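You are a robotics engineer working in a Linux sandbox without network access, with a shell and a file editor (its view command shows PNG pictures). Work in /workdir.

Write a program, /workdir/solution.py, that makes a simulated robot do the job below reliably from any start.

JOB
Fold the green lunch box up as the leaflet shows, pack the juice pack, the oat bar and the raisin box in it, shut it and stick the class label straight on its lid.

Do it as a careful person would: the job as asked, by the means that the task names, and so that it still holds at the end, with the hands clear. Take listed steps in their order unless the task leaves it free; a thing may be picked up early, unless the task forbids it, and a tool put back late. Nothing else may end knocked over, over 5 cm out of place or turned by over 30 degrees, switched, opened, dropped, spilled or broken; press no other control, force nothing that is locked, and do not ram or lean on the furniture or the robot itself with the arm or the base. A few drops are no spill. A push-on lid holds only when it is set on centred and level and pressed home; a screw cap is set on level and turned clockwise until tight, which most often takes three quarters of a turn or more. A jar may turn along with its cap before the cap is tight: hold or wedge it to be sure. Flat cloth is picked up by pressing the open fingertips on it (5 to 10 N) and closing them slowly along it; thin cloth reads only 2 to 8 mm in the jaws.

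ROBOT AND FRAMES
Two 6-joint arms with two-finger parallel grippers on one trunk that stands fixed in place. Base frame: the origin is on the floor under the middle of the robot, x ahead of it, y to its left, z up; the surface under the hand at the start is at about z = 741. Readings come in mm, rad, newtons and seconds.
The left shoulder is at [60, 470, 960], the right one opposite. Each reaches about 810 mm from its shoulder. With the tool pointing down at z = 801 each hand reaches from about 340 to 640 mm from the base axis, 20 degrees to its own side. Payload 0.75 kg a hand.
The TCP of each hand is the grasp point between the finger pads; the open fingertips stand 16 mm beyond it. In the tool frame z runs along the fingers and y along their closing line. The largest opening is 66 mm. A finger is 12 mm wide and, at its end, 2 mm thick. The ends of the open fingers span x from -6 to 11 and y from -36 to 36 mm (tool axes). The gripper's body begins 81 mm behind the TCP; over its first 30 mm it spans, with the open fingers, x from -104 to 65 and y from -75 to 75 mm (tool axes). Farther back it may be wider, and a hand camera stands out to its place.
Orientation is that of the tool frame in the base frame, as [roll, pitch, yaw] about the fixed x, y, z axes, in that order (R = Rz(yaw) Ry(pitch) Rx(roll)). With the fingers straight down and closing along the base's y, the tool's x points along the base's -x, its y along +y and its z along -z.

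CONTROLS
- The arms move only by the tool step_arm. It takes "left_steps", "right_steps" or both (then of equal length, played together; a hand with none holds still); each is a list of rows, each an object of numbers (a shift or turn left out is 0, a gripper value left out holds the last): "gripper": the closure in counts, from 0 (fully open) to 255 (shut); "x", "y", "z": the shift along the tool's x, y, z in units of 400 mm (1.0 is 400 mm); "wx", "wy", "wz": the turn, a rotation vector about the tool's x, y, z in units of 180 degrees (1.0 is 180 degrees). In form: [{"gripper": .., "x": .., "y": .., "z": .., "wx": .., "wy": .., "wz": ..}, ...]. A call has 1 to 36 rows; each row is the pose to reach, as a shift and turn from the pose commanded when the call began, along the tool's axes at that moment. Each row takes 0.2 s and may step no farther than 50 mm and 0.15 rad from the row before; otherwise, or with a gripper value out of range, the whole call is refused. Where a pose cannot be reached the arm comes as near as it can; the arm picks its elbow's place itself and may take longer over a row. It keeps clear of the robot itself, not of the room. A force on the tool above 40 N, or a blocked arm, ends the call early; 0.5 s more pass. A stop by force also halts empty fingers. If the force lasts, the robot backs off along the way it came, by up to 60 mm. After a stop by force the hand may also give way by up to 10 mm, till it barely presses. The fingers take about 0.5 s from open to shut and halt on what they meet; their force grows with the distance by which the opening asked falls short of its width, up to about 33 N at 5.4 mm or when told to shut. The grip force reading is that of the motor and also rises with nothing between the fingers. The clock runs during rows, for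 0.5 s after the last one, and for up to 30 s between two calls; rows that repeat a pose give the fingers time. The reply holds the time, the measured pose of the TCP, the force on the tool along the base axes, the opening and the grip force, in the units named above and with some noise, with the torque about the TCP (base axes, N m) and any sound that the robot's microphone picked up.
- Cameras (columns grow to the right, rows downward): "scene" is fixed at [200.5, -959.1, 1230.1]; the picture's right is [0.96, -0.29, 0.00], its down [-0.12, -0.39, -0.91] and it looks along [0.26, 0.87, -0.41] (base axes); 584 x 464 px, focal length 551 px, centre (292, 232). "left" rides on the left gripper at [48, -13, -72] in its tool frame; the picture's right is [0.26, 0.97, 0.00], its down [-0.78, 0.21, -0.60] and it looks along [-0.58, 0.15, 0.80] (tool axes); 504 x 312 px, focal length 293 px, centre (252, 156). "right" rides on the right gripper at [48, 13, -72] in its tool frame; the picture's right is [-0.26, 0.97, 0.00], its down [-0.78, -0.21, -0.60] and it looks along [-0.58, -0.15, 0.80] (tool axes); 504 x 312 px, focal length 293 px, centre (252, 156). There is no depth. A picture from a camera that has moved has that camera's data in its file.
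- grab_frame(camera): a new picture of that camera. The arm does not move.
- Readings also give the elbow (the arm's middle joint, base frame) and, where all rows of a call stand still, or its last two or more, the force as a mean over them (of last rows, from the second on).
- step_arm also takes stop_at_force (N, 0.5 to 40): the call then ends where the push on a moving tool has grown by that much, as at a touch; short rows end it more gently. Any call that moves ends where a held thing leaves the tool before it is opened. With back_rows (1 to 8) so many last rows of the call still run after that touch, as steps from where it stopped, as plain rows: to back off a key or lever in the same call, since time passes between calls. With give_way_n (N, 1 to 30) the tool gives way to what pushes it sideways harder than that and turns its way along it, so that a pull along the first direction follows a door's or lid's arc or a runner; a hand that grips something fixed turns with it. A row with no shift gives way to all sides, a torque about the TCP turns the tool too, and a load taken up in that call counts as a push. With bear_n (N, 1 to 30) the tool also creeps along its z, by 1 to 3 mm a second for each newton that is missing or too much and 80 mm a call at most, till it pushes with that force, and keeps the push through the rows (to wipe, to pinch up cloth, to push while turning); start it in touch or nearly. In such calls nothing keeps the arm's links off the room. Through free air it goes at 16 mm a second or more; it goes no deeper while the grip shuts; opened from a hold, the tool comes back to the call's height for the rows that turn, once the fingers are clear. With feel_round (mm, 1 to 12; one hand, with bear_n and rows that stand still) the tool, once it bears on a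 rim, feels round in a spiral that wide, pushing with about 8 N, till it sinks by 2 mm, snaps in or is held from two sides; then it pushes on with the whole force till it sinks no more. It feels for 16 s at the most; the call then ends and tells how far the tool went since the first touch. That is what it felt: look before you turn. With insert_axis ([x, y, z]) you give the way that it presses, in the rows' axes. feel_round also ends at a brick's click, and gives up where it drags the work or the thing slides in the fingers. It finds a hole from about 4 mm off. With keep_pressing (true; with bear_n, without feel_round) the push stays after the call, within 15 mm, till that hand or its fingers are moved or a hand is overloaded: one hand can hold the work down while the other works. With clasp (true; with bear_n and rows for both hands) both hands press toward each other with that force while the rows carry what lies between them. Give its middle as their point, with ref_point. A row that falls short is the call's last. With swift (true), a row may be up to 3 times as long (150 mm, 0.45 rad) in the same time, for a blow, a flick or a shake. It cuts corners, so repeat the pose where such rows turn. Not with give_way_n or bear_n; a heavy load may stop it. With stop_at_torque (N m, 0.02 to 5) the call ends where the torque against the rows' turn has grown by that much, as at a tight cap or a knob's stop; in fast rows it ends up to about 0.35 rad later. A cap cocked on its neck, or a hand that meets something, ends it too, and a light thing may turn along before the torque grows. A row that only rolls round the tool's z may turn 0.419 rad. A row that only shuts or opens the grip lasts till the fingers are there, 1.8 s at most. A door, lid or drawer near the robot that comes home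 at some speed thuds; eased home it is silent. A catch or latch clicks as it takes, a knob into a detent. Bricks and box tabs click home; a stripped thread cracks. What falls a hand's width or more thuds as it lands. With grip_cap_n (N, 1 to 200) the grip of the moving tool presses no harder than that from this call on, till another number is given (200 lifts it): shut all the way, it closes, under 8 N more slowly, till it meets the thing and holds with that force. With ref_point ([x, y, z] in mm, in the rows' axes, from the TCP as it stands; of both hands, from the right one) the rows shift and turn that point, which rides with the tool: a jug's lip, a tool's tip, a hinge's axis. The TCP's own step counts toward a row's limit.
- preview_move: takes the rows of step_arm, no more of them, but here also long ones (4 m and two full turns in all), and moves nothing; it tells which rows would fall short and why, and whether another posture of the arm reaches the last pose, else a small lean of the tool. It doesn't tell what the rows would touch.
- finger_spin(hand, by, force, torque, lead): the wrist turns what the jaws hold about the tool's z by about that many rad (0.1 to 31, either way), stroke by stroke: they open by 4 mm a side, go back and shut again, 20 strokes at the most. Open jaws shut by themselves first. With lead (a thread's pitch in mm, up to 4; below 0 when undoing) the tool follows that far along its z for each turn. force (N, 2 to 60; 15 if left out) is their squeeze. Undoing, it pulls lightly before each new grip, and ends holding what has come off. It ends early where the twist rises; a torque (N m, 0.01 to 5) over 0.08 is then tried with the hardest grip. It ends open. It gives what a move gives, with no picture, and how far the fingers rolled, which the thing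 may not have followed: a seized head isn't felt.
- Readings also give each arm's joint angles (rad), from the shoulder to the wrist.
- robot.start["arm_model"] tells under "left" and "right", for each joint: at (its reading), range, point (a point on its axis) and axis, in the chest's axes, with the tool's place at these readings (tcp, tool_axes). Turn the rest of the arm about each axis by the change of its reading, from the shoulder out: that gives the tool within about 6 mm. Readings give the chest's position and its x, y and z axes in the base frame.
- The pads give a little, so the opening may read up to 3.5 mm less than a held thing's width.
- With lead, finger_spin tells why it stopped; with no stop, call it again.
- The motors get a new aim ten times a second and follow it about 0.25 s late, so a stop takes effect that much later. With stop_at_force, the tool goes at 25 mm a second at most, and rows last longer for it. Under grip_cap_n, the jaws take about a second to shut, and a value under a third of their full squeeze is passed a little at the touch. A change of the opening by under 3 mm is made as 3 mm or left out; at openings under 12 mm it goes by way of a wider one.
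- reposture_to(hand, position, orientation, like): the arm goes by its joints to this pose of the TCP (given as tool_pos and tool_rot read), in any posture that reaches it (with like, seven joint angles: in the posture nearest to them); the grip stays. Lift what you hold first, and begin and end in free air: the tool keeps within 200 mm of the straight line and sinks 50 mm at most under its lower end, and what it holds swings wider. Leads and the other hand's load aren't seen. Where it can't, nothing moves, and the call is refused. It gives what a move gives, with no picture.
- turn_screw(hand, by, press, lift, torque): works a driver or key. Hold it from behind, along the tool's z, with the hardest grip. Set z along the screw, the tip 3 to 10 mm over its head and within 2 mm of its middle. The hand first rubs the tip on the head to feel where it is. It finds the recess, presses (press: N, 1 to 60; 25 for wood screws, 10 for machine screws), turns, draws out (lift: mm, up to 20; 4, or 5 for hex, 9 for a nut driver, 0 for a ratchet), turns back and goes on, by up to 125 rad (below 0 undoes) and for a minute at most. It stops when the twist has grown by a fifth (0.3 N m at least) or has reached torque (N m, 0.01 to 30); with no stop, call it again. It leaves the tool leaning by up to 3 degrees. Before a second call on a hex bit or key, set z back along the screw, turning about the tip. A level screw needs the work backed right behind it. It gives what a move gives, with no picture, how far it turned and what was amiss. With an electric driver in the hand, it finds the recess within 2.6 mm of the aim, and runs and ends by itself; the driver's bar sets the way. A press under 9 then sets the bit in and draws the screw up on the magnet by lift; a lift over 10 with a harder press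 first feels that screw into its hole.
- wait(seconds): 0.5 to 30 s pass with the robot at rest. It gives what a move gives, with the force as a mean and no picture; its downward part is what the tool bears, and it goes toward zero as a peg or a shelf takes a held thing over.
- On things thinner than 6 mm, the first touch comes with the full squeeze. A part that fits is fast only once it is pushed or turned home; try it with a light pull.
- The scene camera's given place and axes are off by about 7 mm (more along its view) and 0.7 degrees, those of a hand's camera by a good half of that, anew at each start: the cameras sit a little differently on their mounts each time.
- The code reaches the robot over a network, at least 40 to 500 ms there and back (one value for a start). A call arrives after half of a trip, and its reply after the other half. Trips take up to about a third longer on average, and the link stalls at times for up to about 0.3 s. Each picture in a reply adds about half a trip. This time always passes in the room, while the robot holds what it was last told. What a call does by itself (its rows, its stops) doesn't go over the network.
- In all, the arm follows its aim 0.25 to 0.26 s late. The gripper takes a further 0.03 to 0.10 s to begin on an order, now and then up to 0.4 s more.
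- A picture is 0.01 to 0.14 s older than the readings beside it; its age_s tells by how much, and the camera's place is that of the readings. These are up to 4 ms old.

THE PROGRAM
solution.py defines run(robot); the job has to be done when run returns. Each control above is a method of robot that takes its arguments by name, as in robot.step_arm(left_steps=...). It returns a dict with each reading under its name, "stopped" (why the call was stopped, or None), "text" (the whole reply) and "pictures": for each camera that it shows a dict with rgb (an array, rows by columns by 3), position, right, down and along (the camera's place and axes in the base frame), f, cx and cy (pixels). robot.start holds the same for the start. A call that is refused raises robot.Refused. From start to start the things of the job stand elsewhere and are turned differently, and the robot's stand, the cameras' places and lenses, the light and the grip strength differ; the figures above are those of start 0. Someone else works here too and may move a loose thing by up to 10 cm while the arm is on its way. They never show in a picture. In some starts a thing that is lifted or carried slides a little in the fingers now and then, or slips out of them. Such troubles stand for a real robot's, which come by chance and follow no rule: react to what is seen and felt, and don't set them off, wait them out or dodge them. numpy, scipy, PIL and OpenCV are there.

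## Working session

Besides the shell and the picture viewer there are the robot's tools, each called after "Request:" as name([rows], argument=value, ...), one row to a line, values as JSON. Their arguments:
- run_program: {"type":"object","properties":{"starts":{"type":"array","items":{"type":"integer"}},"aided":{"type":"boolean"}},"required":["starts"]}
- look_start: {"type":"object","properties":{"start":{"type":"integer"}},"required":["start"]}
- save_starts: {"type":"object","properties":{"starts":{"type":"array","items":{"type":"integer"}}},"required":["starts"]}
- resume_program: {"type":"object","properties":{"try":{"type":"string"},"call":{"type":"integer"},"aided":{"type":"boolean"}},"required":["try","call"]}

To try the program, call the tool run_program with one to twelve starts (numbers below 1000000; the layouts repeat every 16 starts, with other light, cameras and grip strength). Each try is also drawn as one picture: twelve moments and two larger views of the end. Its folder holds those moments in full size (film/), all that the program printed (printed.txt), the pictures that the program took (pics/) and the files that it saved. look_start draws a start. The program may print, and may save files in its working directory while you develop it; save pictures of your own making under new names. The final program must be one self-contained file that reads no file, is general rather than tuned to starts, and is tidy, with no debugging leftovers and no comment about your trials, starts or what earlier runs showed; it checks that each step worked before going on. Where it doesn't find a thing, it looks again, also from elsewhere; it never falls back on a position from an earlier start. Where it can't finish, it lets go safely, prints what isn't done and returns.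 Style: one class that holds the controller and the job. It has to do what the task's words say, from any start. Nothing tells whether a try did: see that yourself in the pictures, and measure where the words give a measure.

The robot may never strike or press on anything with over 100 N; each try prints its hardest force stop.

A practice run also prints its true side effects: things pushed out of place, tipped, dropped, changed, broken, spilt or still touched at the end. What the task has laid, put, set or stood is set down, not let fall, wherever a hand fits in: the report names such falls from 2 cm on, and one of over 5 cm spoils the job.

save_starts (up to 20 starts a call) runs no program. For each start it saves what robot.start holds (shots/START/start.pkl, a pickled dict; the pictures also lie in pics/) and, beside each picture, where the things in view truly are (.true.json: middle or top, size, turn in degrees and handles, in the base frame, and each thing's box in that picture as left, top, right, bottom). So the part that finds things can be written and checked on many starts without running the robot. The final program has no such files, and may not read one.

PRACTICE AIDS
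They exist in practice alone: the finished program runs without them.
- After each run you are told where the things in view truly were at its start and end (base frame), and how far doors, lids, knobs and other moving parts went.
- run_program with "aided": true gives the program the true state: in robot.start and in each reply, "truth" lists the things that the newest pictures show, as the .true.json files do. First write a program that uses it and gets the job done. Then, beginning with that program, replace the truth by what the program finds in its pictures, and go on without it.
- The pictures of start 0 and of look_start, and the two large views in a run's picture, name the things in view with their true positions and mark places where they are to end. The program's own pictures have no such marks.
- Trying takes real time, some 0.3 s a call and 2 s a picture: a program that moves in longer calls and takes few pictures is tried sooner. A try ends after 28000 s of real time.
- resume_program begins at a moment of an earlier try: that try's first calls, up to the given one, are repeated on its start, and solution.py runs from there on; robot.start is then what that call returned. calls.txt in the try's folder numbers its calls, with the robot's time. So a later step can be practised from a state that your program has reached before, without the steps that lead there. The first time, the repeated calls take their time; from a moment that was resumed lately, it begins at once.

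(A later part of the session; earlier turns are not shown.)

```bash
cd /workdir; cat dev/src/50_survey.py; python3 dev/ed.py prepare snap project loosen camera_pose | head -90; grep -n "    def " dev/src/30_sight.py
```

```text
    # ---- Finding the things ----

    def wake(self):
        """Raises both hands; this also tells exactly what pose they are commanded to."""
        for hand in HANDS:
            self.reposture(hand, self.read_joints(hand) - vec(0, 0.15, 0, 0, 0, 0))

    def find_blank(self):
        view = self.snap('scene')
        for blob in self.blobs(view, view.vote > 0, self.state[TABLE])[:3]:
            self.state[:3] = blob.place
            self.state = self.search([view], self.state, 200, np.arange(0, 360, 10))
            if self.observe([view]):
                return True
        return False

    def calibrate(self, hand):
        """Looks at the blank from many postures, which shows the arm's joint offsets."""
        home = bearing(SHOULDER[hand] - self.state[:3])
        for spot, side, rise, distance, roll in (((0, 50), 0, 65, 330, 0), ((-120, 0), 70, 45, 200, -1.2), ((-90, 140), 160, 65, 180, -2.6),
                                                 ((110, 110), 0, 80, 170, -2.6), ((130, -50), -90, 45, 180, 0), ((-110, -80), -70, 45, 170, 1.4),
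                                                 ((120, 60), 90, 70, 170, 2.6), ((-120, 70), 0, 50, 170, 1.2)):
            toward = vec(cos(home + side) * cos(rise), sin(home + side) * cos(rise), sin(rise))
            with contextlib.suppress(Setback):
                view = self.look(apply(self.footing(), vec(*spot, 0)), toward, distance, hand=hand, roll=roll)
                self.observe([view], scales=(8, 5, 2.5, 1, 1))

    def coverage(self, view, sums, points, poses):
        """For each pose of the points, the votes within their outline; sums holds the votes added up along each row."""
        pixels = np.float32(self.project(view, points @ poses[:, :3, :3].transpose(0, 2, 1) + poses[:, None, :3, 3]) + (0.5, 1))
        top, bottom = np.clip([pixels[..., 1].min(1), pixels[..., 1].max(1)], 0, len(sums) - 1)
        rows = np.linspace(top, bottom, 129)[1::2]
        (x0, y0), (x1, y1) = (pixels[:, ends].T[:, :, None] for ends in np.triu_indices(len(points), 1))
        share = (rows - y0) / np.where(y0 == y1, 1e-6, y1 - y0)
        columns, crossed = np.clip(x0 + share * (x1 - x0), 0, sums.shape[1] - 1), np.abs(share - 0.5) <= 0.5
        right = columns.max(0, where=crossed, initial=0)
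        left = np.minimum(columns.min(0, where=crossed, initial=np.inf), right)
        return (self.sample(sums, np.dstack([right, rows])) - self.sample(sums, np.dstack([left, rows]))).mean(0) * (bottom - top)

    def locate(self, clues, guess, spans):
        """The level pose near a guess (x, y, yaw, z) that covers most votes, and their sum. A clue is (view, votes, points)."""
        clues = [(view, np.cumsum(np.pad(np.float32(votes), 1), axis=1), points) for view, votes, points in clues]
        best = np.array([guess], float)
        for count, narrowing in [(1200, 1)] + [(200, 0.25 * 0.7 ** i) for i in range(12)]:
            trials = best[self.random.integers(len(best), size=count)] + narrowing * self.random.uniform(-1, 1, (count, 4)) * spans
            poses = standing(trials, trials[:, 3])
            scores = sum(self.coverage(*clue, poses) for clue in clues)
            best = trials[np.argsort(-scores)[:20]]
        return poses[scores.argmax()], scores.max()

    def blobs(self, view, mask, height):
        """The patches of a mask that lie near the robot if they are at this height: place, area and pixels, the largest first."""
        _, marks, sizes, middles = cv2.connectedComponentsWithStats(np.uint8(mask))
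        found = []
        for i in 1 + np.flatnonzero(sizes[1:, 4] > 8):
            place, right, below = self.on_level(view, middles[i] + [(0, 0), (1, 0), (0, 1)], height)
            if min(norm(place - shoulder) for shoulder in SHOULDER.values()) < 900:
                found.append(SimpleNamespace(place=place, area=sizes[i, 4] * norm(np.cross(right - place, below - place)), mask=marks == i))
        return sorted(found, key=lambda blob: -blob.area)

    def in_sight(self, view, height, without=()):
        """The pixels in which nothing known hides this level."""
        rows, columns = view.card.shape
        pixels = np.dstack(np.meshgrid(np.arange(1.5, columns, 4), np.arange(1.5, rows, 4)))
        points = self.on_level(view, pixels, height).reshape(-1, 3)
        covered = self.screened(view, points, without=without) | self.hidden(self.eye(view)[0][:3, 3], points, self.box_bodies(), 3)
        return cv2.resize(np.uint8(covered.reshape(pixels.shape[:2])), (columns, rows), interpolation=cv2.INTER_NEAREST) == 0

    @staticmethod
    def standing_out(image, size):
        """Votes for what is brighter than its surroundings."""
        level = np.log(image + 10)
        return np.clip((level - cv2.GaussianBlur(level, (0, 0), size)) / 0.15, -1, 1)

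    def find_leaflet(self, view):
        """Seeks a large bright board with green pictures on it."""
        paper, seen = self.wiped(view.rgb.mean(2), 31), self.in_sight(view, self.state[TABLE], self.things)
        pictures = view.card * seen * (paper > np.percentile(paper, 70))
        if (pictures > 0.2).sum() < 100:
            return False
        level = np.median(paper[pictures > 0.2])
        votes = self.standing_out(paper, 6) + 3 * pictures + np.clip(4 * (paper / level - 0.8), -1, 0) - 0.05
        clues = [(view, np.where(seen, votes, -0.2), LEAFLET)]
        pose, _ = max((self.locate(clues, (*(self.state[:2] + polar(350, a)), a, self.state[TABLE]), (130, 130, 45, 0))
                       for a in range(-120, 121, 30)), key=lambda fit: fit[1])
        self.things['leaflet'] = SimpleNamespace(body=solid(np.vstack([LEAFLET - 8 * X, LEAFLET * (1.2, 1, 0)]) * (1, 1.05, 1), 14), pose=pose)
        return True

    def find_food(self, view, name, near, reach):
        """Fits a piece of food to the picture, lying on the level of near and within reach of it."""
        size = FOOD[name][0]
        place, votes, count = self.food_clue(view, name, near + size[2] / 2 * Z, reach)
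        body = corners(*np.outer(size, (-0.5, 0.5)))
        pose, score = self.locate([(view, votes, body)], (*place[:2], 0, place[2]), (35, 35, 90, 0))
        area = cv2.contourArea(cv2.convexHull(np.float32(self.project(view, apply(pose, body)))))
        self.quality = score / max(area, count)
        if score < 0.45 * max(area, count):
            return False
        self.things[name] = SimpleNamespace(body=solid(body), pose=pose)
        return True

    def label_clues(self, view, place):
        size = max(5 * self.scale_at(view, place), 3)
        return [(view, self.standing_out(self.wiped(view.rgb[..., 1], size), 1.3 * size), LABEL), (view, view.vote, HEADER)]

    def find_label(self, view):
        """Seeks a small green patch beside a white one on something black."""
        height = self.state[TABLE] - FEEDER[0, 2]
        grey, fits = view.rgb.mean(2), []
        seen = cv2.erode(np.uint8(self.in_sight(view, self.state[TABLE], ['feeder'])), np.ones((5, 5))) > 0
        for blob in self.blobs(view, (view.card > 0.25) & (grey > 30) & seen, height):
            if 300 < blob.area < 5000:
                pose, score = self.locate(self.label_clues(view, blob.place), (*blob.place[:2], 0, height), (35, 35, 180, 0))
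                white, black = (np.percentile(self.sample(grey, self.project(view, apply(pose, spots))[None]), 70)
                                for spots in (corners(range(-24, 25, 8), range(-32, 9, 8), (0,)), corners((-46, 46), range(0, 81, 10), (0,))))
                if black and white > max(2.2 * black, 50):
                    fits.append((white / black, pose))
        if fits:
            self.things['feeder'] = SimpleNamespace(body=solid(np.vstack([FEEDER, LABEL])), pose=max(fits, key=lambda fit: fit[0])[1])
        return bool(fits)

    def spot(self, view, image, near, reach, size):
        """The place on the level of near, and within reach of it, where a patch of this size stands out most in the image."""
        steps = np.arange(-reach, reach, 4)
        places = near + corners(steps, steps, (0,))
        plan = self.sample(np.float32(image), self.project(view, places).reshape(len(steps), -1, 2))
        return places[(cv2.GaussianBlur(plan, (0, 0), size / 12) - 1.3 * cv2.GaussianBlur(plan, (0, 0), size / 3)).argmax()]

    def food_clue(self, view, name, near, reach):
        """The place where the colour of a piece of food shows best, the votes for it there, and how many are in favour."""
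        size, hue = FOOD[name]
        tint, strength, brightness = np.moveaxis(cv2.cvtColor(np.float32(view.rgb), cv2.COLOR_RGB2HSV), 2, 0)
        seen = self.in_sight(view, near[2], self.things)
        colour = seen * strength * brightness / (brightness + 25) * np.exp(-(wrap(tint - hue) / 26) ** 4)
        place = self.spot(view, colour ** 2, near, reach, size[1])
        colour *= self.filled(view, self.project(view, place + corners((-75, 75), (-75, 75), (-20, 20))))
        patch = self.wiped(np.uint8(colour > max(0.5 * cv2.blur(colour, (3, 3)).max(), 0.2)), 40 * self.scale_at(view, place))
        outlines = cv2.findContours(patch, cv2.RETR_EXTERNAL, cv2.CHAIN_APPROX_SIMPLE)[0]
        if outlines:
            least = 0.15 * max(map(cv2.contourArea, outlines))
            patch = self.filled(view, np.vstack([outline for outline in outlines if cv2.contourArea(outline) >= least]))
        return place, np.where(patch, 1, -0.6 * seen), patch.sum()

    @staticmethod
    def wiped(image, size):
        """The image with dark print up to this size wiped off it."""
        return cv2.morphologyEx(image, cv2.MORPH_CLOSE, cv2.getStructuringElement(cv2.MORPH_ELLIPSE, [int(size / 2) * 2 + 1] * 2))

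    def scale_at(self, view, place):
        """Pixels to the millimetre."""
        pose, focal = self.eye(view)
        return focal / norm(place - pose[:3, 3])

    @staticmethod
    def filled(view, pixels):
        """The mask of the pixels' convex hull."""
        return cv2.fillConvexPoly(np.zeros(view.card.shape, np.uint8), cv2.convexHull(np.int32(np.clip(pixels, -4000, 4000))), 1)

    @staticmethod
    def nearest_hand(place):
        return min(HANDS, key=lambda hand: norm(place - SHOULDER[hand]))

    def find(self, view, name, near, reach):
        return self.find_food(view, name, near, reach) if name in FOOD else self.find_label(view)

    def seek(self, name):
        """Looks for a thing with a hand camera: where the scene camera shows it, else all round the box."""
        self.things.pop(name, None)
        places = [self.state[:2] + polar(400, a) for a in (90, -90, 45, -45, 135, -135, 0)]
        if self.find(self.snap('scene'), name, self.state[:3], 650):
            places.insert(0, self.things.pop(name).pose[:2, 3])
        for place in places:
            place = np.r_[place, self.state[TABLE]]
            with contextlib.suppress(Setback):
                if self.find(self.look(place + 40 * Z, Z, 290, hand=self.nearest_hand(place)), name, place, 250):
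                    return
        raise Setback(f'the {name} is not to be seen')

    def survey(self):
        """Finds all things, and takes the table to be the area that they span."""
        self.wake()
        self.find_blank()
        self.find_leaflet(self.snap('scene'))
        for hand in HANDS:
            self.park(hand)
        if not (self.find_blank() or self.find_blank()):
            raise Setback('the blank is not to be seen')
        self.find_leaflet(self.snap('scene'))
        self.seek('feeder')
        view = self.snap('scene')
        for name in FOOD:
            self.find_food(view, name, self.state[:3], 650)
        self.workers = [hand for hand in HANDS if norm(self.state[:3] - SHOULDER[hand]) < 830]
        for hand in self.workers:
            self.calibrate(hand)
        self.find_leaflet(self.snap('scene'))
        for name in list(FOOD) + ['feeder']:
            self.seek(name)
        points = np.vstack([apply(pose, body.corners) for body, pose in self.room_bodies()[1:] + self.box_bodies()[:1]])
        self.table = ConvexHull(points[:, :2]).equations - (0, 0, 25)

    def prepare(self, camera, picture):
        """A picture with its colours balanced, and what is needed to draw the scene into it."""
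        rgb = cv2.GaussianBlur(np.float32(picture['rgb']), (0, 0), 0.7)
        grey = rgb[(rgb.min(2) > 50) & (rgb.max(2) < 245) & (rgb[..., 1] < 1.12 * rgb[..., 0]) & (rgb.min(2) > 0.6 * rgb.max(2))]
        if len(grey) > 10000:
            self.casts[camera].append(np.median(grey / grey[:, 1:2], axis=0))
        rgb /= np.median(self.casts[camera] or [np.ones(3)], axis=0)
        red, green, blue = np.moveaxis(rgb, 2, 0)
        excess = np.minimum(green - red, 3 * (green - blue))
        card = np.clip((excess / (green + 8) - 0.06) / 0.28, 0, 1)
        mount = frame(np.array(picture['position'], float), np.array(picture['along']), np.array(picture['down']))
        joints = {hand: self.read_joints(hand) for hand in HANDS}
        if camera in HANDS:
            mount = inv(self.forward(camera, joints[camera])) @ mount
        return SimpleNamespace(
            camera=camera, rgb=rgb, excess=excess, card=card, mount=mount, joints=joints, jitter=np.zeros(6),
            vote=(2 * card - 1) * np.clip((rgb.max(2) - 30) / 25, 0, 1), focal=picture['f'],
            centre=vec(picture['cx'], picture['cy']) - 0.5, widths={hand: self.reply[hand + '_gripper_width'] for hand in HANDS})

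    def snap(self, camera):
        return self.prepare(camera, self.robot.grab_frame(camera=camera)['pictures'][camera])

    def project(self, view, points, state=None):
        pose, focal = self.eye(view, state)
        local = (points - pose[:3, 3]) @ pose[:3, :3]
        return view.centre + focal * local[..., :2] / np.maximum(local[..., 2:], 1.0)

    def loosen(self, slide=6.0, bend=2.0):
        """Allows for what a touch may have done to the box."""
        doubt = np.zeros(STATES)
        doubt[[BOX_X, BOX_Y, YAW]] = slide, slide, slide / 2
        doubt[TIPPED:CREASES.stop] = np.where(np.abs(self.state[TIPPED:CREASES.stop]) > 4, bend, bend / 2)
        self.covariance += np.diag(doubt ** 2)

3:    def snap(self, camera):
6:    def prepare(self, camera, picture):
25:    def eye(self, view, state=None):
34:    def project(self, view, points, state=None):
39:    def on_level(self, view, pixels, height):
46:    def sample(image, pixels):
51:    def in_picture(view, pixels, border=4):
54:    def screened(self, view, points, state=None, without=()):
68:    def edges(self, view, state, names):
96:    def silhouette(self, view, state):
103:    def match(self, view, pixels, normals, scale):
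120:    def twists(self, view, state):
124:        def about(axis, point):
141:    def residuals(self, view, state, names, scale):
158:    def fit(self, views, state, scales, names):
182:    def agreement(self, view, state, names, tolerance=2.5):
191:    def likeness(self, views, state):
196:    def search(self, views, state, reach, yaws):
210:    def direction(self, *names):
214:    def loosen(self, slide=6.0, bend=2.0):
221:    def observe(self, views, doubts=(), scales=(5, 2.5, 1, 1)):
```

```bash
cd /workdir; python3 - <<'E'
import json
T=json.load(open('shots/0/pics/000_scene.true.json'))
T=T if isinstance(T,list) else T.get('things',T)
for t in T:
    if not any(k in t['name'] for k in ('ear','outer','wall top','inner wall','left','back wall','front wall')): print(json.dumps(t)[:420])
E
cat dev/mock.py | head -80; cat dev/mall.sh; python3 dev/ed.py observe
```

```text
{"name": "green lunch box", "centre": [346.0, -134.0, 742.0], "size": [196.0, 108.0, 3.0], "yaw": -60.0, "tilt": 0, "foot_top_z": [741.0, 744.0], "box": [174, 269, 298, 335]}
{"name": "juice pack", "centre": [426.0, -389.0, 756.0], "size": [45.0, 78.0, 30.0], "yaw": 12.0, "tilt": 0, "foot_top_z": [741.0, 771.0], "box": [299, 347, 358, 407]}
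{"name": "green lunch box inside", "top": [350.0, -132.0, 744.0], "size": [152.0, 81.0], "yaw": -60.0}
{"name": "oat bar", "centre": [534.0, -466.0, 749.0], "size": [32.0, 84.0, 17.0], "yaw": 138.0, "tilt": 0, "foot_top_z": [741.0, 758.0], "box": [407, 376, 448, 433]}
{"name": "raisin box", "centre": [294.0, -412.0, 750.0], "size": [42.0, 60.0, 18.0], "yaw": 49.0, "tilt": 0, "foot_top_z": [741.0, 759.0], "box": [205, 387, 263, 432]}
{"name": "class label", "centre": [629.0, 252.0, 816.0], "size": [60.0, 80.0, 0.0], "yaw": -122.0, "tilt": 0, "foot_top_z": [815.0, 817.0], "box": [299, 172, 337, 183]}
{"name": "green lunch box lid", "centre": [489.0, -52.0, 742.0], "moves": "turns", "axis": [0.5, -0.87, 0.0], "pivot": [443.0, -78.0, 742.0], "now": -0.0, "shut_open": [90.0, 0.0], "box": [249, 245, 353, 293]}
# mock.py start... : runs solution.py's test on a kinematic stand-in (no physics, predictions are believed)
import sys,os,pickle,glob,json,time
D='/tmp/mock'+sys.argv[1]; os.makedirs(D,exist_ok=True); os.chdir(D)
def one(i):
    G={}; exec(compile(open('/workdir/solution.py').read(),'/workdir/solution.py','exec'),G); globals().update({k:v for k,v in G.items() if k not in('print','__builtins__')})
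    J=G['LunchBoxJob']; T={}
    for f in glob.glob(f'/workdir/shots/{i}/pics/*.true.json'):
        for t in json.load(open(f))['things']: T[t['name']]=t
    class R:
        class Refused(Exception): pass
        def __init__(s):
            s.start=pickle.load(open(f'/workdir/shots/{i}/start.pkl','rb')); s.start['truth']=list(T.values()); s.L=dict(s.start,text='t:',truth=[]); j=J(s); s.cmd=j.command; s.q=j.aim; s.pics=0
        def put(s,h):
            P=s.cmd[h]; s.L=dict(s.L,**{h+'_tool_pos':list(P[:3,3]),h+'_tool_rot':list(Rotation.from_matrix(P[:3,:3]).as_euler('xyz')),h+'_joint angles':np.insert(s.q[h]*JOINT_SIGN[h],2,0)}); return s.L
        def goto(s,h,P,near):
            s.cmd[h]=P; s.q[h]=min((J.inverse(h,[P],b)[0] for b in(1,-1)),key=lambda q:norm(q-near))
        def reposture_to(s,hand,position,orientation,like):
            P=shift(position);P[:3,:3]=Rotation.from_euler('xyz',orientation).as_matrix(); s.goto(hand,P,np.delete(like,2)*JOINT_SIGN[hand]); return s.put(hand)
        def step_arm(s,**k):
            for h in HANDS:
                B=s.cmd[h]
                for r in k.get(h+'_steps',[]):
                    P=B@shift(400*vec(r['x'],r['y'],r['z']))@turn(180*vec(r['wx'],r['wy'],r['wz']))
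                    if max(norm(P[:3,3]-s.cmd[h][:3,3])/50,norm(turn_between(P,s.cmd[h]))/8.59)>1+2*k.get('swift',0): raise s.Refused('row too long')
                    s.goto(h,P,s.q[h]); s.L['t']=round(s.L['t']+.2,1); s.L['text']='heard: click' if s.doing.startswith('lock') else 't:'; s.L[h+'_gripper_width']=max(8 if s.doing.startswith('lock') else s.min_w,66*(1-r['gripper']/255))
                s.put(h)
            return s.L
        min_w=2.2; doing=''
        def wait(s,**k): return s.L
        def grab_frame(s,camera): s.pics+=1; return dict(pictures=s.start['pictures'])
    def observe(s,views,*a,**k):
        s.quality=(1,1)
        if not s.tries and not G['CKPT']: b=T['green lunch box']; s.state[:3]=vec(*b['centre'])-1.5*Z; s.state[YAW]=b['yaw']; s.got=1
        return True
    TH=pickle.load(open(f'/workdir/shots/{i}/things.pkl','rb'))
    def P(t): return shift(vec(*t['centre']))@turn(Z,t['yaw'])
    TH.update({n:(corners(*np.outer(FOOD[n][0],(-.5,.5))),P(T[n])) for n in FOOD},feeder=(np.vstack([FEEDER,LABEL]),P(T['class label'])))
    def give(s,n):
        if not s.tries: s.things[n]=SimpleNamespace(body=solid(TH[n][0],14),pose=TH[n][1])
        elif n not in s.things: s.things[n]=s.had[n]
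        s.had=dict(getattr(s,'had',{}),**s.things); return True
    J.find_leaflet=lambda s,v:give(s,'leaflet'); J.find_label=lambda s,*a:give(s,'feeder'); J.find_food=lambda s,v,n,*a:give(s,n)
    J.observe=observe; prep=J.prepare; cache={}
    J.prepare=lambda s,c,p: cache.get(c) or cache.setdefault(c,prep(s,c,p))
    r=R(); G['MOCK']=r
    if G['CKPT']:
        d=pickle.loads(zlib.decompress(base64.b85decode(G['CKPT']))); r.cmd=d['command']; r.q=d['aim']
        for h in HANDS: r.put(h)
        r.start=dict(r.L)
    t=time.time(); G['run'](r); o=open('out.txt').read().split('\n')
    print('START',i,'cpu',round(time.time()-t),'pics',r.pics); print('\n'.join(l for l in o if os.environ.get('V') or not l.startswith(('obs','  mv','  !'))))
for i in sys.argv[1:]: one(int(i))
#!/bin/bash
# all layouts on the mock; summary only
cd /workdir; rm -f /tmp/mo_*.txt
printf '%s\n' ${@:-$(seq 0 15) 18 34 21 22 23 40 26 42 27 44 45 30 46 31} | xargs -P2 -I{} sh -c 'OMP_NUM_THREADS=1 OPENBLAS_NUM_THREADS=1 python dev/mock.py {} > /tmp/mo_{}.txt 2>&1'
for i in ${@:-$(seq 0 15) 18 34 21 22 23 40 26 42 27 44 45 30 46 31}; do f=/tmp/mo_$i.txt; echo "$(head -1 $f) strokes $(grep -c ^DO $f) slides $(grep -c sliding $f) $(grep 'MARK end' $f | cut -d' ' -f5,6) $(grep -Eo '[A-Za-z]*(Setback|Error)\(.*' $f | tail -1)"; done
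    def observe(self, views, doubts=(), scales=(5, 2.5, 1, 1)):
        """Updates the estimate from the views. A doubt is (names of creases, lowest, highest angle) to scan over."""
        moving = {self.panels[name].index for names, _, _ in doubts for name in names}
        steady = [name for name, panel in self.panels.items() if not moving & set(panel.chain)]
        for names, _, _ in doubts:
            self.covariance += 20 ** 2 * np.outer(self.direction(*names), self.direction(*names))
        for lost in (False, True):
            state = self.state
            if lost:
                self.loosen(slide=40)
                state = self.search(views, state, 130, np.arange(-40, 41, 8))
            if doubts:
                state = self.fit(views, state, scales[:-1], steady)[0]
            for names, low, high in list(doubts) * min(len(doubts), 2):
                change = self.direction(*names)
                guesses = [state + change * (angle - state[self.panels[names[0]].index]) for angle in spread(low, high, 3 / len(names))]
                state = max(guesses, key=lambda guess: self.likeness(views, guess))
            state, covariance = self.fit(views, state, scales, self.panels)
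            expected, found = sum(self.agreement(view, state, self.panels) for view in views)
            self.quality = (expected, found)
            if found > max(0.6 * expected, 15):
                self.state, self.covariance = state, covariance
                return True
        return False
```

View /workdir/start0/pics/000_scene.png

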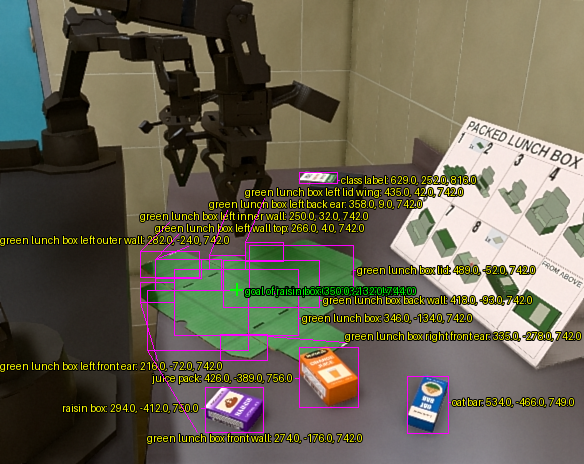

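```bash
cd /workdir; ls pics | head; ls /tmp/*.png | head -40; ls runs/002*/pics runs/003*/pics | head -30
```

```text
/tmp/c.png
/tmp/l.png
/tmp/m.png
/tmp/m2.png
runs/002_start11/pics:
000_left.json
000_left.png
000_right.json
000_right.png
000_scene.json
000_scene.png
003_left.json
003_left.png
005_left.json
005_left.png
008_left.json
008_left.png
010_left.json
010_left.png
012_left.json
012_left.png
015_left.json
015_left.png
017_left.json
017_left.png
019_left.json
019_left.png
021_left.json
021_left.png
024_left.json
024_left.png
026_scene.json
026_scene.png
```

```bash
cd /workdir; python3 dev/mont.py /tmp/m.png 5 0.4 0 runs/002*/pics/0*left.png runs/003*/pics/0*left.png | head; ls runs/003*/pics/*left.png | wc -l
```

```text
29
```

View /tmp/m.png

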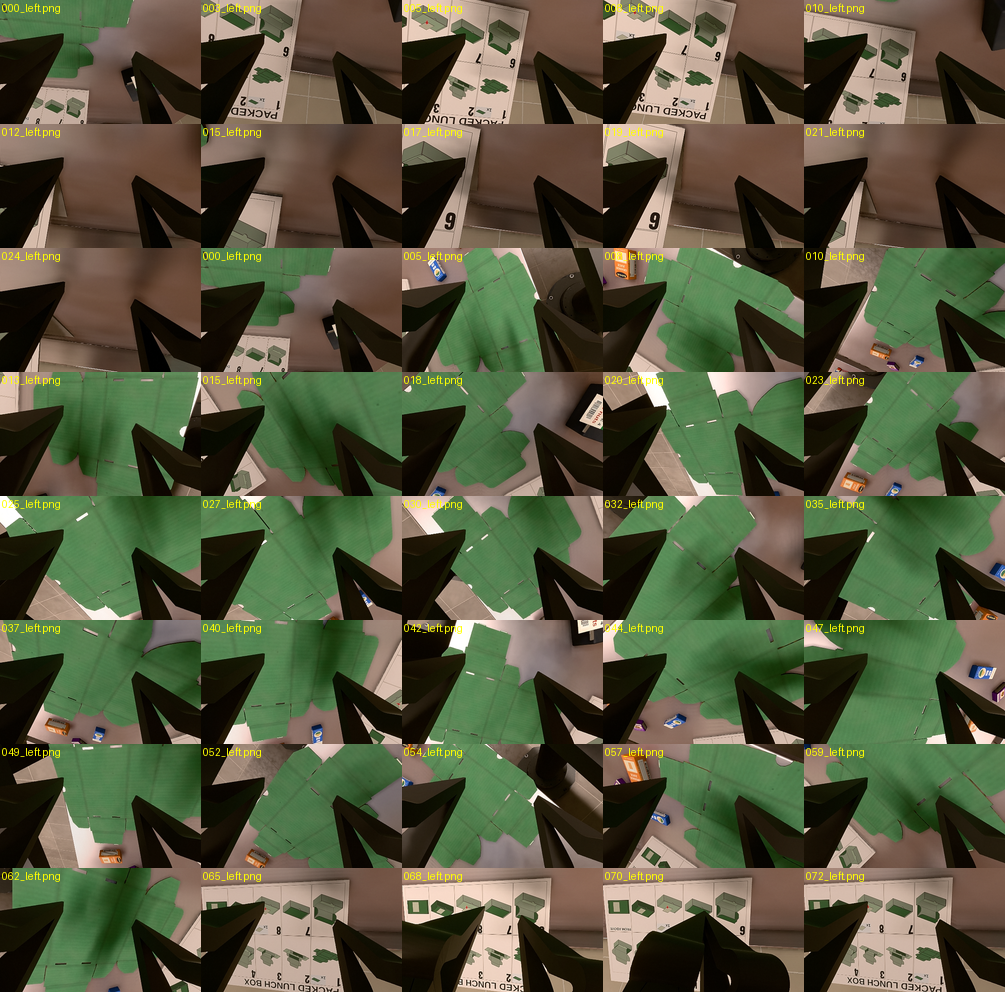

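```bash
cd /workdir; python3 - <<'E'
from PIL import Image
import glob
a=Image.open(glob.glob('runs/003*/pics/068_left.png')[0]).crop((0,5,380,125)).rotate(180).resize((1330,420),Image.LANCZOS)
a.save('/tmp/m.png')
E
```

```text
(no output)
```

View /tmp/m.png

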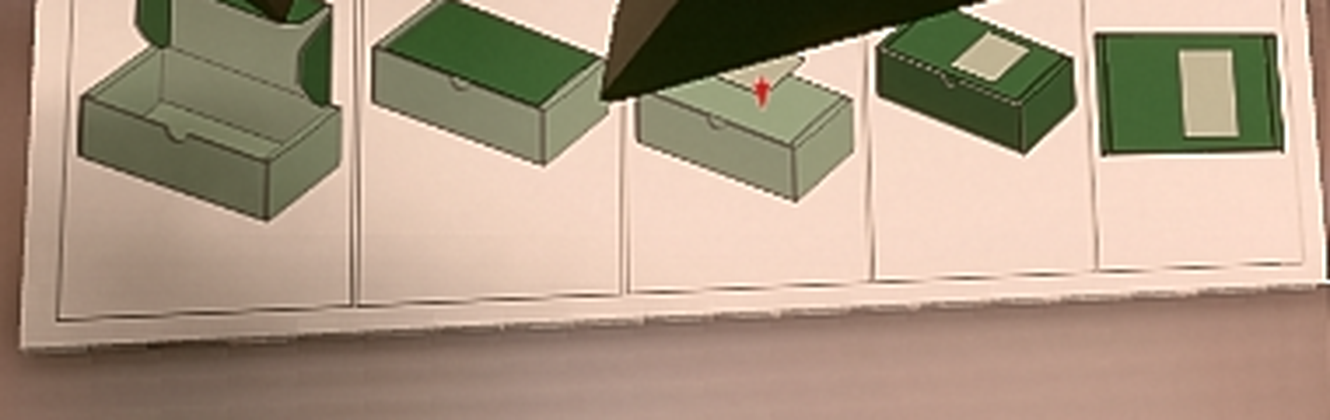

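```bash
cd /workdir; cat > /tmp/reach.py <<'E'
import glob,json
exec(''.join(open(f).read() for f in sorted(glob.glob('/workdir/dev/src/*.py'))))
J=LunchBoxJob
def ok(hand,poses): return max(J.joint_room(J.inverse(hand,np.array(poses),b)) for b in(1,-1))
for i in range(48):
    T={}
    for f in glob.glob(f'/workdir/shots/{i}/pics/*.true.json'):
        for t in json.load(open(f))['things']: T[t['name']]=t
    o=''
    for n,(size,_) in FOOD.items():
        if n not in T: o+=' %s ?'%n[:3]; continue
        P=shift(vec(*T[n]['centre']))@turn(Z,T[n]['yaw']); res=''
        for h in HANDS:
            for lvl,(ps,rs,ys) in enumerate((((14,24),(0,),(0,)),((14,24),(12,-12),(0,15,-15)),((35,45),(0,15,-15),(0,20,-20)))):
                g=[P@turn(Z,e+yw)@shift((5-size[2]/2)*Z)@turn(Y,r)@frame(ORIGIN,vec(0,sin(p),-cos(p)),X)@shift(-TIP) for p in ps for r in rs for yw in ys for e in(0,180)]
                if any(ok(h,[a,a@shift(-60*Z),shift(80*Z)@a])>0.02 for a in g): res+=h[0]+str(lvl); break
        o+=' %s %3.0f %-4s'%(n[:3],min(norm((P[:3,3]-s)[:2]) for s in SHOULDER.values()),res)
    n='class label'
    if n in T:
        P=shift(vec(*T[n]['centre']))@turn(Z,T[n]['yaw']); res=''
        for h in HANDS:
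            for p in (0,15,30,45,60):
                g=[P@shift(-30*Y)@turn(Z,yw)@frame(ORIGIN,vec(0,cos(p),-sin(p)),f*Z)@shift(-TIP) for yw in (0,30,-30,60,-60,90,-90) for f in(1,-1)]
                k=sum(ok(h,[a,a@shift(-50*Z),shift(60*Z)@a])>0.02 for a in g)
                res+=' %s%d:%d'%(h[0],p,k) if k else ''
        o+=' | lab %3.0f'%min(norm((P[:3,3]-s)[:2]) for s in SHOULDER.values())+res
    print(i,o)
E
python3 /tmp/reach.py
```

```text
0  jui 375 r0   oat 474 r0   rai 241 r0   | lab 609 l0:8 l15:10 l30:12 l45:10 l60:12
1  jui 422 r0   oat 616 r0   rai 409 l2r0 | lab 230 l0:11 l15:10 l30:10 l45:9 l60:12
2  jui 635 l0   oat 559 l0   rai 684 l1   | lab 270 l0:8 l15:8 l30:10 l45:12 l60:12
3  jui 348 r0   oat 639 r1   rai 515 r0   | lab 216 l0:10 l15:10 l30:10 l45:10 l60:12
4  jui 588 r1   oat 303 r0   rai 312 r0   | lab 606 l0:10 l15:10 l30:10 l45:9 l60:12
5  jui 607 l0   oat 617 l0   rai 520 l0   | lab 327 l0:8 l15:8 l30:8 l45:14 l60:11
6  jui 364 r0   oat 496 r0   rai 590 r0   | lab 354 l0:10 l15:12 l30:12 l45:12 l60:12
7  jui 503 r0   oat 462 l2r0 rai 641 r1   | lab 251 l0:10 l15:10 l30:10 l45:10 l60:12
8  jui 591 l0   oat 622 l0   rai 515 l0   | lab 234 l0:4 l15:6 l30:6 l45:8 l60:12
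9  jui 327 r0   oat 427 r0   rai 561 r0   | lab 383 l0:10 l15:10 l30:12 l45:14 l60:12
10  jui 604 l0   oat 475 l0   rai 427 l0   | lab 449 l0:8 l15:10 l30:10 l45:14 l60:14
11  jui 404 r0   oat 553 r0   rai 493 r0   | lab 492 l0:6 l15:10 l30:10 l45:8 l60:12
12  jui 437 r0   oat 631 r0   rai 547 l1r0 | lab 383 l0:14 l15:14 l30:14 l45:14 l60:10
13  jui 312 r0   oat 458 r0   rai 342 l2r0 | lab 439 l0:10 l15:12 l30:12 l45:12 l60:12
14  jui 447 r0   oat 422 r0   rai 594 r0   | lab 721 l0:4 l15:6 l30:4 l45:6 l60:3
15  jui 470 r0   oat 379 r0   rai 279 r0   | lab 271 l0:10 l15:10 l30:10 l45:12 l60:12
16  jui 375 r0   oat 474 r0   rai 241 r0   | lab 609 l0:8 l15:10 l30:12 l45:10 l60:12
17  jui 422 r0   oat 616 r0   rai 409 l2r0 | lab 230 l0:11 l15:10 l30:10 l45:9 l60:12
18  jui 385 r0   oat 693 r2   rai 620 r0   | lab 480 l0:10 l15:14 l30:14 l45:12 l60:12
19  jui 348 r0   oat 639 r1   rai 515 r0   | lab 216 l0:10 l15:10 l30:10 l45:10 l60:12
20  jui 588 r1   oat 303 r0   rai 312 r0   | lab 606 l0:10 l15:10 l30:10 l45:9 l60:12
21  jui 644 l0   oat 639 l0   rai 511 l0   | lab 264 l0:8 l15:6 l30:6 l45:9 l60:12
22  jui 546 l0   oat 623 l0   rai 560 l0   | lab 250 l0:6 l15:6 l30:6 l45:8 l60:14
23  jui 310 r0   oat 241 r0   rai 428 r0   | lab 692 r0:6 r15:6 r30:5 r45:6 r60:6
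24  jui 591 l0   oat 622 l0   rai 515 l0   | lab 234 l0:4 l15:6 l30:6 l45:8 l60:12
25  jui 327 r0   oat 427 r0   rai 561 r0   | lab 383 l0:10 l15:10 l30:12 l45:14 l60:12
26  jui 471 r0   oat 570 l2r0 rai 370 r0   | lab 279 l0:10 l15:10 l30:10 l45:12 l60:12
27  jui 499 r0   oat 647 r1   rai 593 r0   | lab 585 l0:8 l15:8 l30:8 l45:8 l60:10
28  jui 437 r0   oat 631 r0   rai 547 l1r0 | lab 383 l0:14 l15:14 l30:14 l45:14 l60:10
29  jui 312 r0   oat 458 r0   rai 342 l2r0 | lab 439 l0:10 l15:12 l30:12 l45:12 l60:12
30  jui 271 r0   oat 212 r0   rai 394 r0   | lab 581 l0:10 l15:10 l30:12 l45:11 l60:14
31  jui 632 r1   oat 552 r0   rai 455 r0   | lab 358 l0:14 l15:14 l30:14 l45:14 l60:12
32  jui 375 r0   oat 474 r0   rai 241 r0   | lab 609 l0:8 l15:10 l30:12 l45:10 l60:12
33  jui 422 r0   oat 616 r0   rai 409 l2r0 | lab 230 l0:11 l15:10 l30:9 l45:9 l60:12
34  jui 289 r0   oat 605 r1   rai 523 r0   | lab 385 l0:12 l15:14 l30:14 l45:13 l60:12
35  jui 348 r0   oat 639 r1   rai 515 r0   | lab 217 l0:10 l15:10 l30:10 l45:10 l60:12
36  jui 588 r1   oat 303 r0   rai 312 r0   | lab 606 l0:9 l15:10 l30:10 l45:9 l60:12
37  jui 607 l0   oat 617 l0   rai 520 l0   | lab 327 l0:8 l15:8 l30:8 l45:14 l60:11
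38  jui 364 r0   oat 496 r0   rai 590 r0   | lab 354 l0:10 l15:12 l30:12 l45:12 l60:12
39  jui 310 r0   oat 241 r0   rai 428 r0   | lab 692 r0:6 r15:6 r30:5 r45:6 r60:6
40  jui 428 r0   oat 699 r2   rai 629 r0   | lab 451 l0:12 l15:12 l30:14 l45:12 l60:12
41  jui 327 r0   oat 427 r0   rai 561 r0   | lab 383 l0:10 l15:10 l30:12 l45:14 l60:12
42  jui 520 r0   oat 614 r0   rai 413 r0   | lab 328 l0:10 l15:12 l30:11 l45:14 l60:11
43  jui 404 r0   oat 553 r0   rai 493 r0   | lab 492 l0:6 l15:10 l30:10 l45:8 l60:11
44  jui 368 r0   oat 543 r0   rai 438 r0   | lab 371 l0:14 l15:14 l30:14 l45:14 l60:12
45  jui 342 r0   oat 487 r0   rai 308 r0   | lab 513 l0:10 l15:10 l30:10 l45:11 l60:12
46  jui 336 r0   oat 312 r0   rai 483 r0   | lab 620 l0:8 l15:8 l30:12 l45:12 l60:12
47  jui 632 r1   oat 552 r0   rai 455 r0   | lab 358 l0:13 l15:14 l30:14 l45:14 l60:12
```

```bash
cd /workdir; python3 dev/ed.py screened eye on_level; cat dev/core.py | head -50; cat dev/det.py | head -40
```

```text
    def screened(self, view, points, state=None, without=()):
        """Which points the robot or the other things may hide in this view."""
        state = self.state if state is None else state
        eye = self.eye(view, state)[0][:3, 3]
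        result = self.hidden(eye, points, self.room_bodies(without), 4)
        for hand in HANDS:
            q = view.joints[hand] + np.radians(state[BLOCK[hand]:][:6])
            bodies = self.arm_bodies(hand, q, view.widths[hand])
            if hand == view.camera:
                result |= self.hidden(eye, points, bodies[-2:], 2.5)
            else:
                result |= self.hidden(eye, points, bodies + [(self.pedestal, shift(SHOULDER[hand]))], 8)
        return result

    def eye(self, view, state=None):
        """The camera's true pose and focal length."""
        errors = (self.state if state is None else state)[BLOCK[view.camera]:][:13]
        mount = errors[6:12] + view.jitter
        pose = view.mount @ shift(mount[3:]) @ turn(mount[:3])
        if view.camera in HANDS:
            pose = self.forward(view.camera, view.joints[view.camera] + np.radians(errors[:6])) @ pose
        return pose, view.focal * (1 + errors[12] / 100)

    def on_level(self, view, pixels, height):
        """The points at this height that the pixels show."""
        pose, focal = self.eye(view)
        rays = np.insert((pixels - view.centre) / focal, 2, 1, axis=-1) @ pose[:3, :3].T
        return pose[:3, 3] + rays * (height - pose[2, 3]) / np.minimum(rays[..., 2:], -1e-3)

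import glob,pickle,json,sys,time
SRC=''.join(open(f).read() for f in sorted(glob.glob('/workdir/dev/src/*.py')))
open('/tmp/core_all.py','w').write(SRC)
exec(compile(SRC,'/tmp/core_all.py','exec'))
np.set_printoptions(precision=2,suppress=True,linewidth=200)
def fake(start): return LunchBoxJob(SimpleNamespace(start=start))
def overlay(j,v,state=None,k=2):
    state=j.state if state is None else state
    im=cv2.resize(np.uint8(np.clip(v.rgb,0,255))[...,::-1],None,fx=k,fy=k,interpolation=cv2.INTER_CUBIC)
    P,u,n,w,_=j.edges(v,state,j.panels)
    if len(u):
        o,c=j.match(v,u,n,1)
        for a,oo,cc in zip(u,o,c): cv2.circle(im,tuple(map(int,np.round((a+.5)*k-.5))),1,(0,255,255) if cc>.2 and abs(oo)<2 else (0,0,255),-1)
    return im
def sheet(ims,cols,out='/tmp/m.png'):
    h=max(i.shape[0] for i in ims);w=max(i.shape[1] for i in ims)
    W=np.zeros((h*((len(ims)+cols-1)//cols),w*min(cols,len(ims)),3),np.uint8)
    for k,i in enumerate(ims): W[h*(k//cols):][:i.shape[0],w*(k%cols):][:,:i.shape[1]]=i
    cv2.imwrite(out,W)
def truth(i):
    T={}
    for f in glob.glob(f'/workdir/shots/{i}/pics/*.true.json'):
        for t in json.load(open(f))['things']: T[t['name']]=t
    return T
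class Replay:
    def __init__(s,name):
        s.dir=sorted(glob.glob(f'/workdir/runs/{name}*'))[-1]; s.log=pickle.load(open(s.dir+'/log.pkl','rb')); s.j=fake(next(iter(s.log['pics'].values()))['reply']); s.j.workers=list(HANDS)
    def view(s,n,cam):
        e=s.log['pics'][n,cam]; s.j.reply=e['reply']
        F=sorted(glob.glob(s.dir+'/pics/*.png'),key=lambda f:int(f.split('/')[-1].split('_')[0])); K=list(s.log['pics']); f=F[K.index((n,cam))-len(K)]; assert cam in f.split('/')[-1]
        return s.j.prepare(cam,dict(e['pic'],rgb=cv2.imread(f)[...,::-1]))
    def load(s,k):
        o=s.o=s.log['obs'][k]; j=s.j; j.state=o['state'].copy(); j.covariance=o['cov'].copy(); j.casts={c:list(x)*5 for c,x in o['casts'].items()}
        j.things={n:SimpleNamespace(body=solid(c),pose=p) for n,(c,p) in pickle.loads(o['things']).items()}
        return [s.view(*v) for v in o['views']]
    def at(s,mark):
        d=pickle.loads(s.log['ck'][mark]); s.j.__dict__.update(d); j=s.j
        for h in HANDS: j.reply=dict(j.reply,**{h+'_joint angles':np.insert(j.aim[h]*JOINT_SIGN[h],2,0)})
        return j
import sys,time; sys.path.insert(0,'/workdir/dev')
from off import *
def P(t): return shift(vec(*t['centre']))@turn(Z,t['yaw'])
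for l in range(int(sys.argv[1]),16,2):
  o='%2d'%l
  for i in (l,l+16,l+32):
    j=job(i); T=truth(i); v=j.snap('scene'); j.find_leaflet(v); M=P(T['green lunch box'])@shift(-1.5*Z)@inv(j.footing()); Q=inv(j.footing())@j.things['leaflet'].pose
    o+=' || %.0f %.0f %.0f'%(*Q[:2,3],bearing(Q[:,0]))
    for n in FOOD:
        if j.find_food(v,n,j.state[:3],600):
            D=inv(P(T[n]))@M@j.things[n].pose
            if norm(D[:2,3])>12 or j.quality<.5: o+=' %s %.0f q%.1f'%(n[0],norm(D[:2,3]),j.quality)
        else: o+=' NO'+n[0]
    if j.find_label(v):
        D=inv(P(T['class label']))@M@j.things['feeder'].pose
        if norm(D[:2,3])>12: o+=' L %.0f %.0f'%(norm(D[:2,3]),bearing(D[:,0]))
    else: o+=' NOL'
    pickle.dump({n:(t.body.corners,M@t.pose) for n,t in j.things.items()},open(f'/workdir/shots/{i}/things.pkl','wb'))
  print(o)
```

```bash
cd /workdir; python3 - <<'E'
import sys; sys.path.insert(0,'dev')
from ed import *
rep("""# and those in swept must be free for the card to pass (both in the box frame).
Stroke = namedtuple('Stroke', 'name plan act variants moving touching support swept', defaults=((), (), ORIGIN[None], ORIGIN[None]))""",
"""# and those in swept must be free for the card to pass (both in the box frame). Its subject is a thing's name, or None for the box.
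Stroke = namedtuple('Stroke', 'name plan act variants moving touching support swept hands subject',
                    defaults=((), (), ORIGIN[None], ORIGIN[None], HANDS, None))""")
rep("itertools.product(self.workers, (1, -1))","itertools.product(self.hands_for(stroke), (1, -1))")
rep("itertools.product(stroke.variants, self.workers)","itertools.product(stroke.variants, self.hands_for(stroke))")
rep("""                self.travel(hand, qs[i], OPEN)
                return self.snap(hand)""","""                self.travel(hand, qs[i], OPEN)
                return self.snap(hand)""")
rep("""        opening = self.opening[hand] if opening is None else opening
        qs = self.route""","""        opening = self.opening[hand] if self.load else opening
        qs = self.route""")
rep("def travel(self, hand, goal, opening=None):","def travel(self, hand, goal, opening=OPEN):")
rep("""                result |= self.hidden(eye, points, bodies[-2:], 2.5)""","""                result |= self.hidden(eye, points, bodies[6:], 2.5)""")
rep("""        bodies += [(body, bodies[0][1] @ pose) for body, pose in self.load]
""","")
rep("""        self.things = {}
""","""        self.things = {}
        self.packed = {}
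""")
put('20','''
    def arm_bodies(self, hand, q, opening=None):
        """The lens, the gripper and the arm, and with an opening the fingers and their load too."""
        _, upper, _, rolled, _, tool = self.links(hand, q)
        bodies = self.hand_bodies(hand, tool) + [(self.forearm, rolled), (self.upper_arm, upper)]
        if opening is not None:
            bodies += self.finger_bodies(tool, opening) + [(body, tool @ pose) for body, pose in self.load if hand == self.hand]
        return bodies
''')
put('40','''
    def hands_for(self, stroke):
        return [hand for hand in self.workers if hand in stroke.hands]

    def get_ready(self, strokes, may_shift=True):
        """Chooses the first of the strokes that is within reach, sliding the box till there is one."""
        for _ in range(8):
            choice = next(filter(None, map(self.choose, strokes)), None)
            if choice:
                return choice
            if not may_shift:
                break
            self.make_way(strokes)
        raise Setback(f'the hand cannot get there to {strokes[0].name}')

    def recheck(self, subject):
        """Looks whether the box or another thing is still there; if not, finds it anew and returns False."""
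        if subject:
            seen = self.find(self.snap(self.hand), subject, np.r_[self.things[subject].pose[:2, 3], self.state[TABLE]], 50)
        else:
            self.loosen(1.0, 0.5)
            seen = self.observe([self.snap('scene'), self.snap(self.hand)], scales=(2.5, 1, 1))
        if not seen:
            self.seek(subject) if subject else self.review()
        return seen

    def perform(self, *strokes, may_shift=True):
        """Makes one of the strokes, once the hand has seen from close by that its subject is still there."""
        for _ in range(5):
            stroke, hand, q, variant = self.get_ready(strokes, may_shift)
            planned, opening = stroke.plan(**variant)['enter'][0]
            self.travel(hand, q, opening)
            if self.recheck(stroke.subject):
                legs = stroke.plan(**variant)
                if norm(legs['enter'][0][0][:3, 3] - planned[:3, 3]) < 15:
                    self.tries[stroke.name] += 1
                    return stroke.act(legs, **variant)
        raise Setback(f'nothing stays in sight to {strokes[0].name}')
''')
rep("""        pose, score = self.locate([(view, votes, body)], (*place[:2], 0, place[2]), (35, 35, 90, 0))""",
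"""        yaw = bearing(self.things[name].pose[:, 0]) if name in self.things else 0
        pose, score = self.locate([(view, votes, body)], (*place[:2], yaw, place[2]), (35, 35, 90, 0))""")
open('/workdir/dev/src/70_pack.py','w').write('''    # ---- Packing ----

    @staticmethod
    def hold_on(name, pitch):
        """Where the fingertips hold a piece of food, in its own frame: they close across it, and the hand leans toward its -y end."""
        top = FOOD[name][0][2] / 2
        return frame(vec(0, 6 * sin(pitch), max(top - 17, 5.5 - top)), vec(0, sin(pitch), -cos(pitch)), X)

    def grasp(self, name, legs):
        """Closes the fingers gently on a piece of food. If they miss it, they withdraw."""
        self.move(legs['enter'], stride=15)
        self.move(legs['grip'], stride=OPEN, dwell=12, grip_cap_n=GENTLE_GRIP)
        if not self.holds(name):
            self.move(legs['enter'][::-1], stride=15, grip_cap_n=FULL_GRIP)
            raise Setback(f'the fingers missed the {name}')

    def holds(self, name):
        return abs(self.width() - FOOD[name][0][0]) < 6

    def taking(self, name, hand, pitch):
        def plan(end, skew):
            held, width = self.things[name].pose @ turn(Z, end + skew) @ self.hold_on(name, pitch), FOOD[name][0][0]
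            return dict(enter=[self.at_tip(shift(height * Z) @ held @ shift(-back * Z), min(width + 26, OPEN))
                               for height, back in ((30, 50), (0, 25), (0, 0))],
                        grip=[self.at_tip(held, 0)], leave=[self.at_tip(shift(height * Z) @ held, 0) for height in (12, 80)])

        def act(legs, **_):
            self.grasp(name, legs)
            self.load = [(self.things.pop(name).body, shift(TIP) @ inv(self.hold_on(name, pitch)))]
            self.move(legs['leave'], stride=12)
            return legs

        return Stroke(f'take the {name}', plan, act, choices(skew=(0, 12, -12), end=(0, 180)), touching=[name], hands=[hand], subject=name)

    def laying(self, name, hand, pitch):
        """The juice and the raisins go to the ends, with the hand tilted away from the wall; the bar goes between them."""
        size = FOOD[name][0]

        def plan(x):
            tilt = 11 * np.sign(x) * (abs(x) > 30)
            held = self.footing() @ shift(vec(x, 4, CARD + (size[2] + size[0] * abs(sin(tilt))) / 2)) @ turn(-Y, tilt) @ self.hold_on(name, pitch)
            above = [shift(self.footing()[:3, :3] @ way) @ held for way in (vec(-x / 4, -12, 85), vec(-x / 8, -4, 62), vec(-x / 10, -4, 45))]
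            return dict(enter=[self.at_tip(pose, 0) for pose in above + [held]],
                        leave=[self.at_tip(pose, size[0] + 8) for pose in [held] + above[::-1]])

        def act(legs, x):
            if not self.holds(name):
                raise Slipped(f'the {name} is gone')
            self.move(legs['enter'], stride=12, dwell=1)
            self.move(legs['leave'][:1], stride=OPEN, dwell=3, grip_cap_n=FULL_GRIP)
            self.load, self.packed[name] = [], x
            self.move(legs['leave'], stride=15)
            self.review()

        places = [x for x in (51, -51) if all(x * other < 0 for other in self.packed.values())]
        return Stroke(f'pack the {name}', plan, act, choices(x=places or [-self.packed['juice pack'] / 20]), hands=[hand])

    def pack(self, name):
        self.seek(name)
        ways = {way: self.laying(name, *way) for way in itertools.product(HANDS, (19, 15, 24)) if self.choose(self.taking(name, *way))}
        laying = self.get_ready(list(ways.values()))[0]
        way = next(way for way, stroke in ways.items() if stroke is laying)
        self.perform(self.taking(name, *way), may_shift=False)
        self.perform(laying, may_shift=False)

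''')
rep("TIP = vec(2.5, 0, 16)\n","TIP = vec(2.5, 0, 16)\nGENTLE_GRIP, FULL_GRIP = 5.5, 200\n")
E
sed -i "s/'clicks','done','tries')/'clicks','done','tries','packed')/" dev/harness.py
cat > /tmp/p.py <<'E'
def items(j):
    T=j.robot.truth; b=T['green lunch box']; B=shift(vec(*b['centre'])-1.5*Z)@turn(Z,b['yaw'])
    print('items',*['%s %s %.0f t%s;'%(n[:3],apply(inv(B),vec(*T[n]['centre'])).round(),wrap(T[n]['yaw']-b['yaw'],180),T[n]['tilt']) for n in list(FOOD)+['class label'] if n in T and norm(vec(*T[n]['centre'])-b['centre'])<150])
E
cat /tmp/p.py - > /tmp/b.py <<'E'
def test(j):
    j.cheat=True; j.verbose=1
    for n in ('juice pack','raisin box','oat bar'):
        j.pack(n); items(j); j.mark(n[:3])
E
python3 dev/build.py 083 end < /tmp/b.py; python3 dev/mock.py 0
```

```text
resume 083_start0 417
START 0 cpu 0 pics 1
test:1719 pack:1606 seek:1191 find:1185 <lambda>:42 give:40 AttributeError("'Dev' object has no attribute 'had'")
== MARK end 418 t 0.0 cpu 1
```

```bash
cd /workdir; python3 - <<'E'
s=open('dev/mock.py').read()
s=s.replace("elif n not in s.things: s.things[n]=s.had[n]","elif n not in s.things: s.things[n]=getattr(s,'had',{}).get(n) or SimpleNamespace(body=solid(TH[n][0],14),pose=TH[n][1])")
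s=s.replace("max(8 if s.doing.startswith('lock') else s.min_w,","max(8 if s.doing.startswith('lock') else next((v[0][0] for n,v in FOOD.items() if n in s.doing),s.min_w),")
open('dev/mock.py','w').write(s)
E
python3 dev/mock.py 0
```

```text
START 0 cpu 8 pics 25
DO 422 t7 take the juice pack taking r 0 0 @541 -189 -56 r557/-86
DO 429 t22 pack the juice pack laying r 51 @541 -189 -56 r557/-86
items
== MARK jui 434 t 26.8 cpu 1
DO 439 t33 take the raisin box taking r 0 0 @541 -189 -56 r557/-86
DO 446 t50 pack the raisin box laying r -51 @541 -189 -56 r557/-86
items
== MARK rai 451 t 54.8 cpu 2
DO 457 t63 slide the box sliding r [89 89] 28 0 -1 @541 -189 -56 r557/-86
DO 468 t78 take the oat bar taking r 0 0 @541 -189 -36 r557/-66
DO 474 t86 pack the oat bar laying r -2 @541 -189 -36 r557/-66
items
== MARK oat 479 t 90.8 cpu 8
== MARK end 479 t 90.8 cpu 8
```

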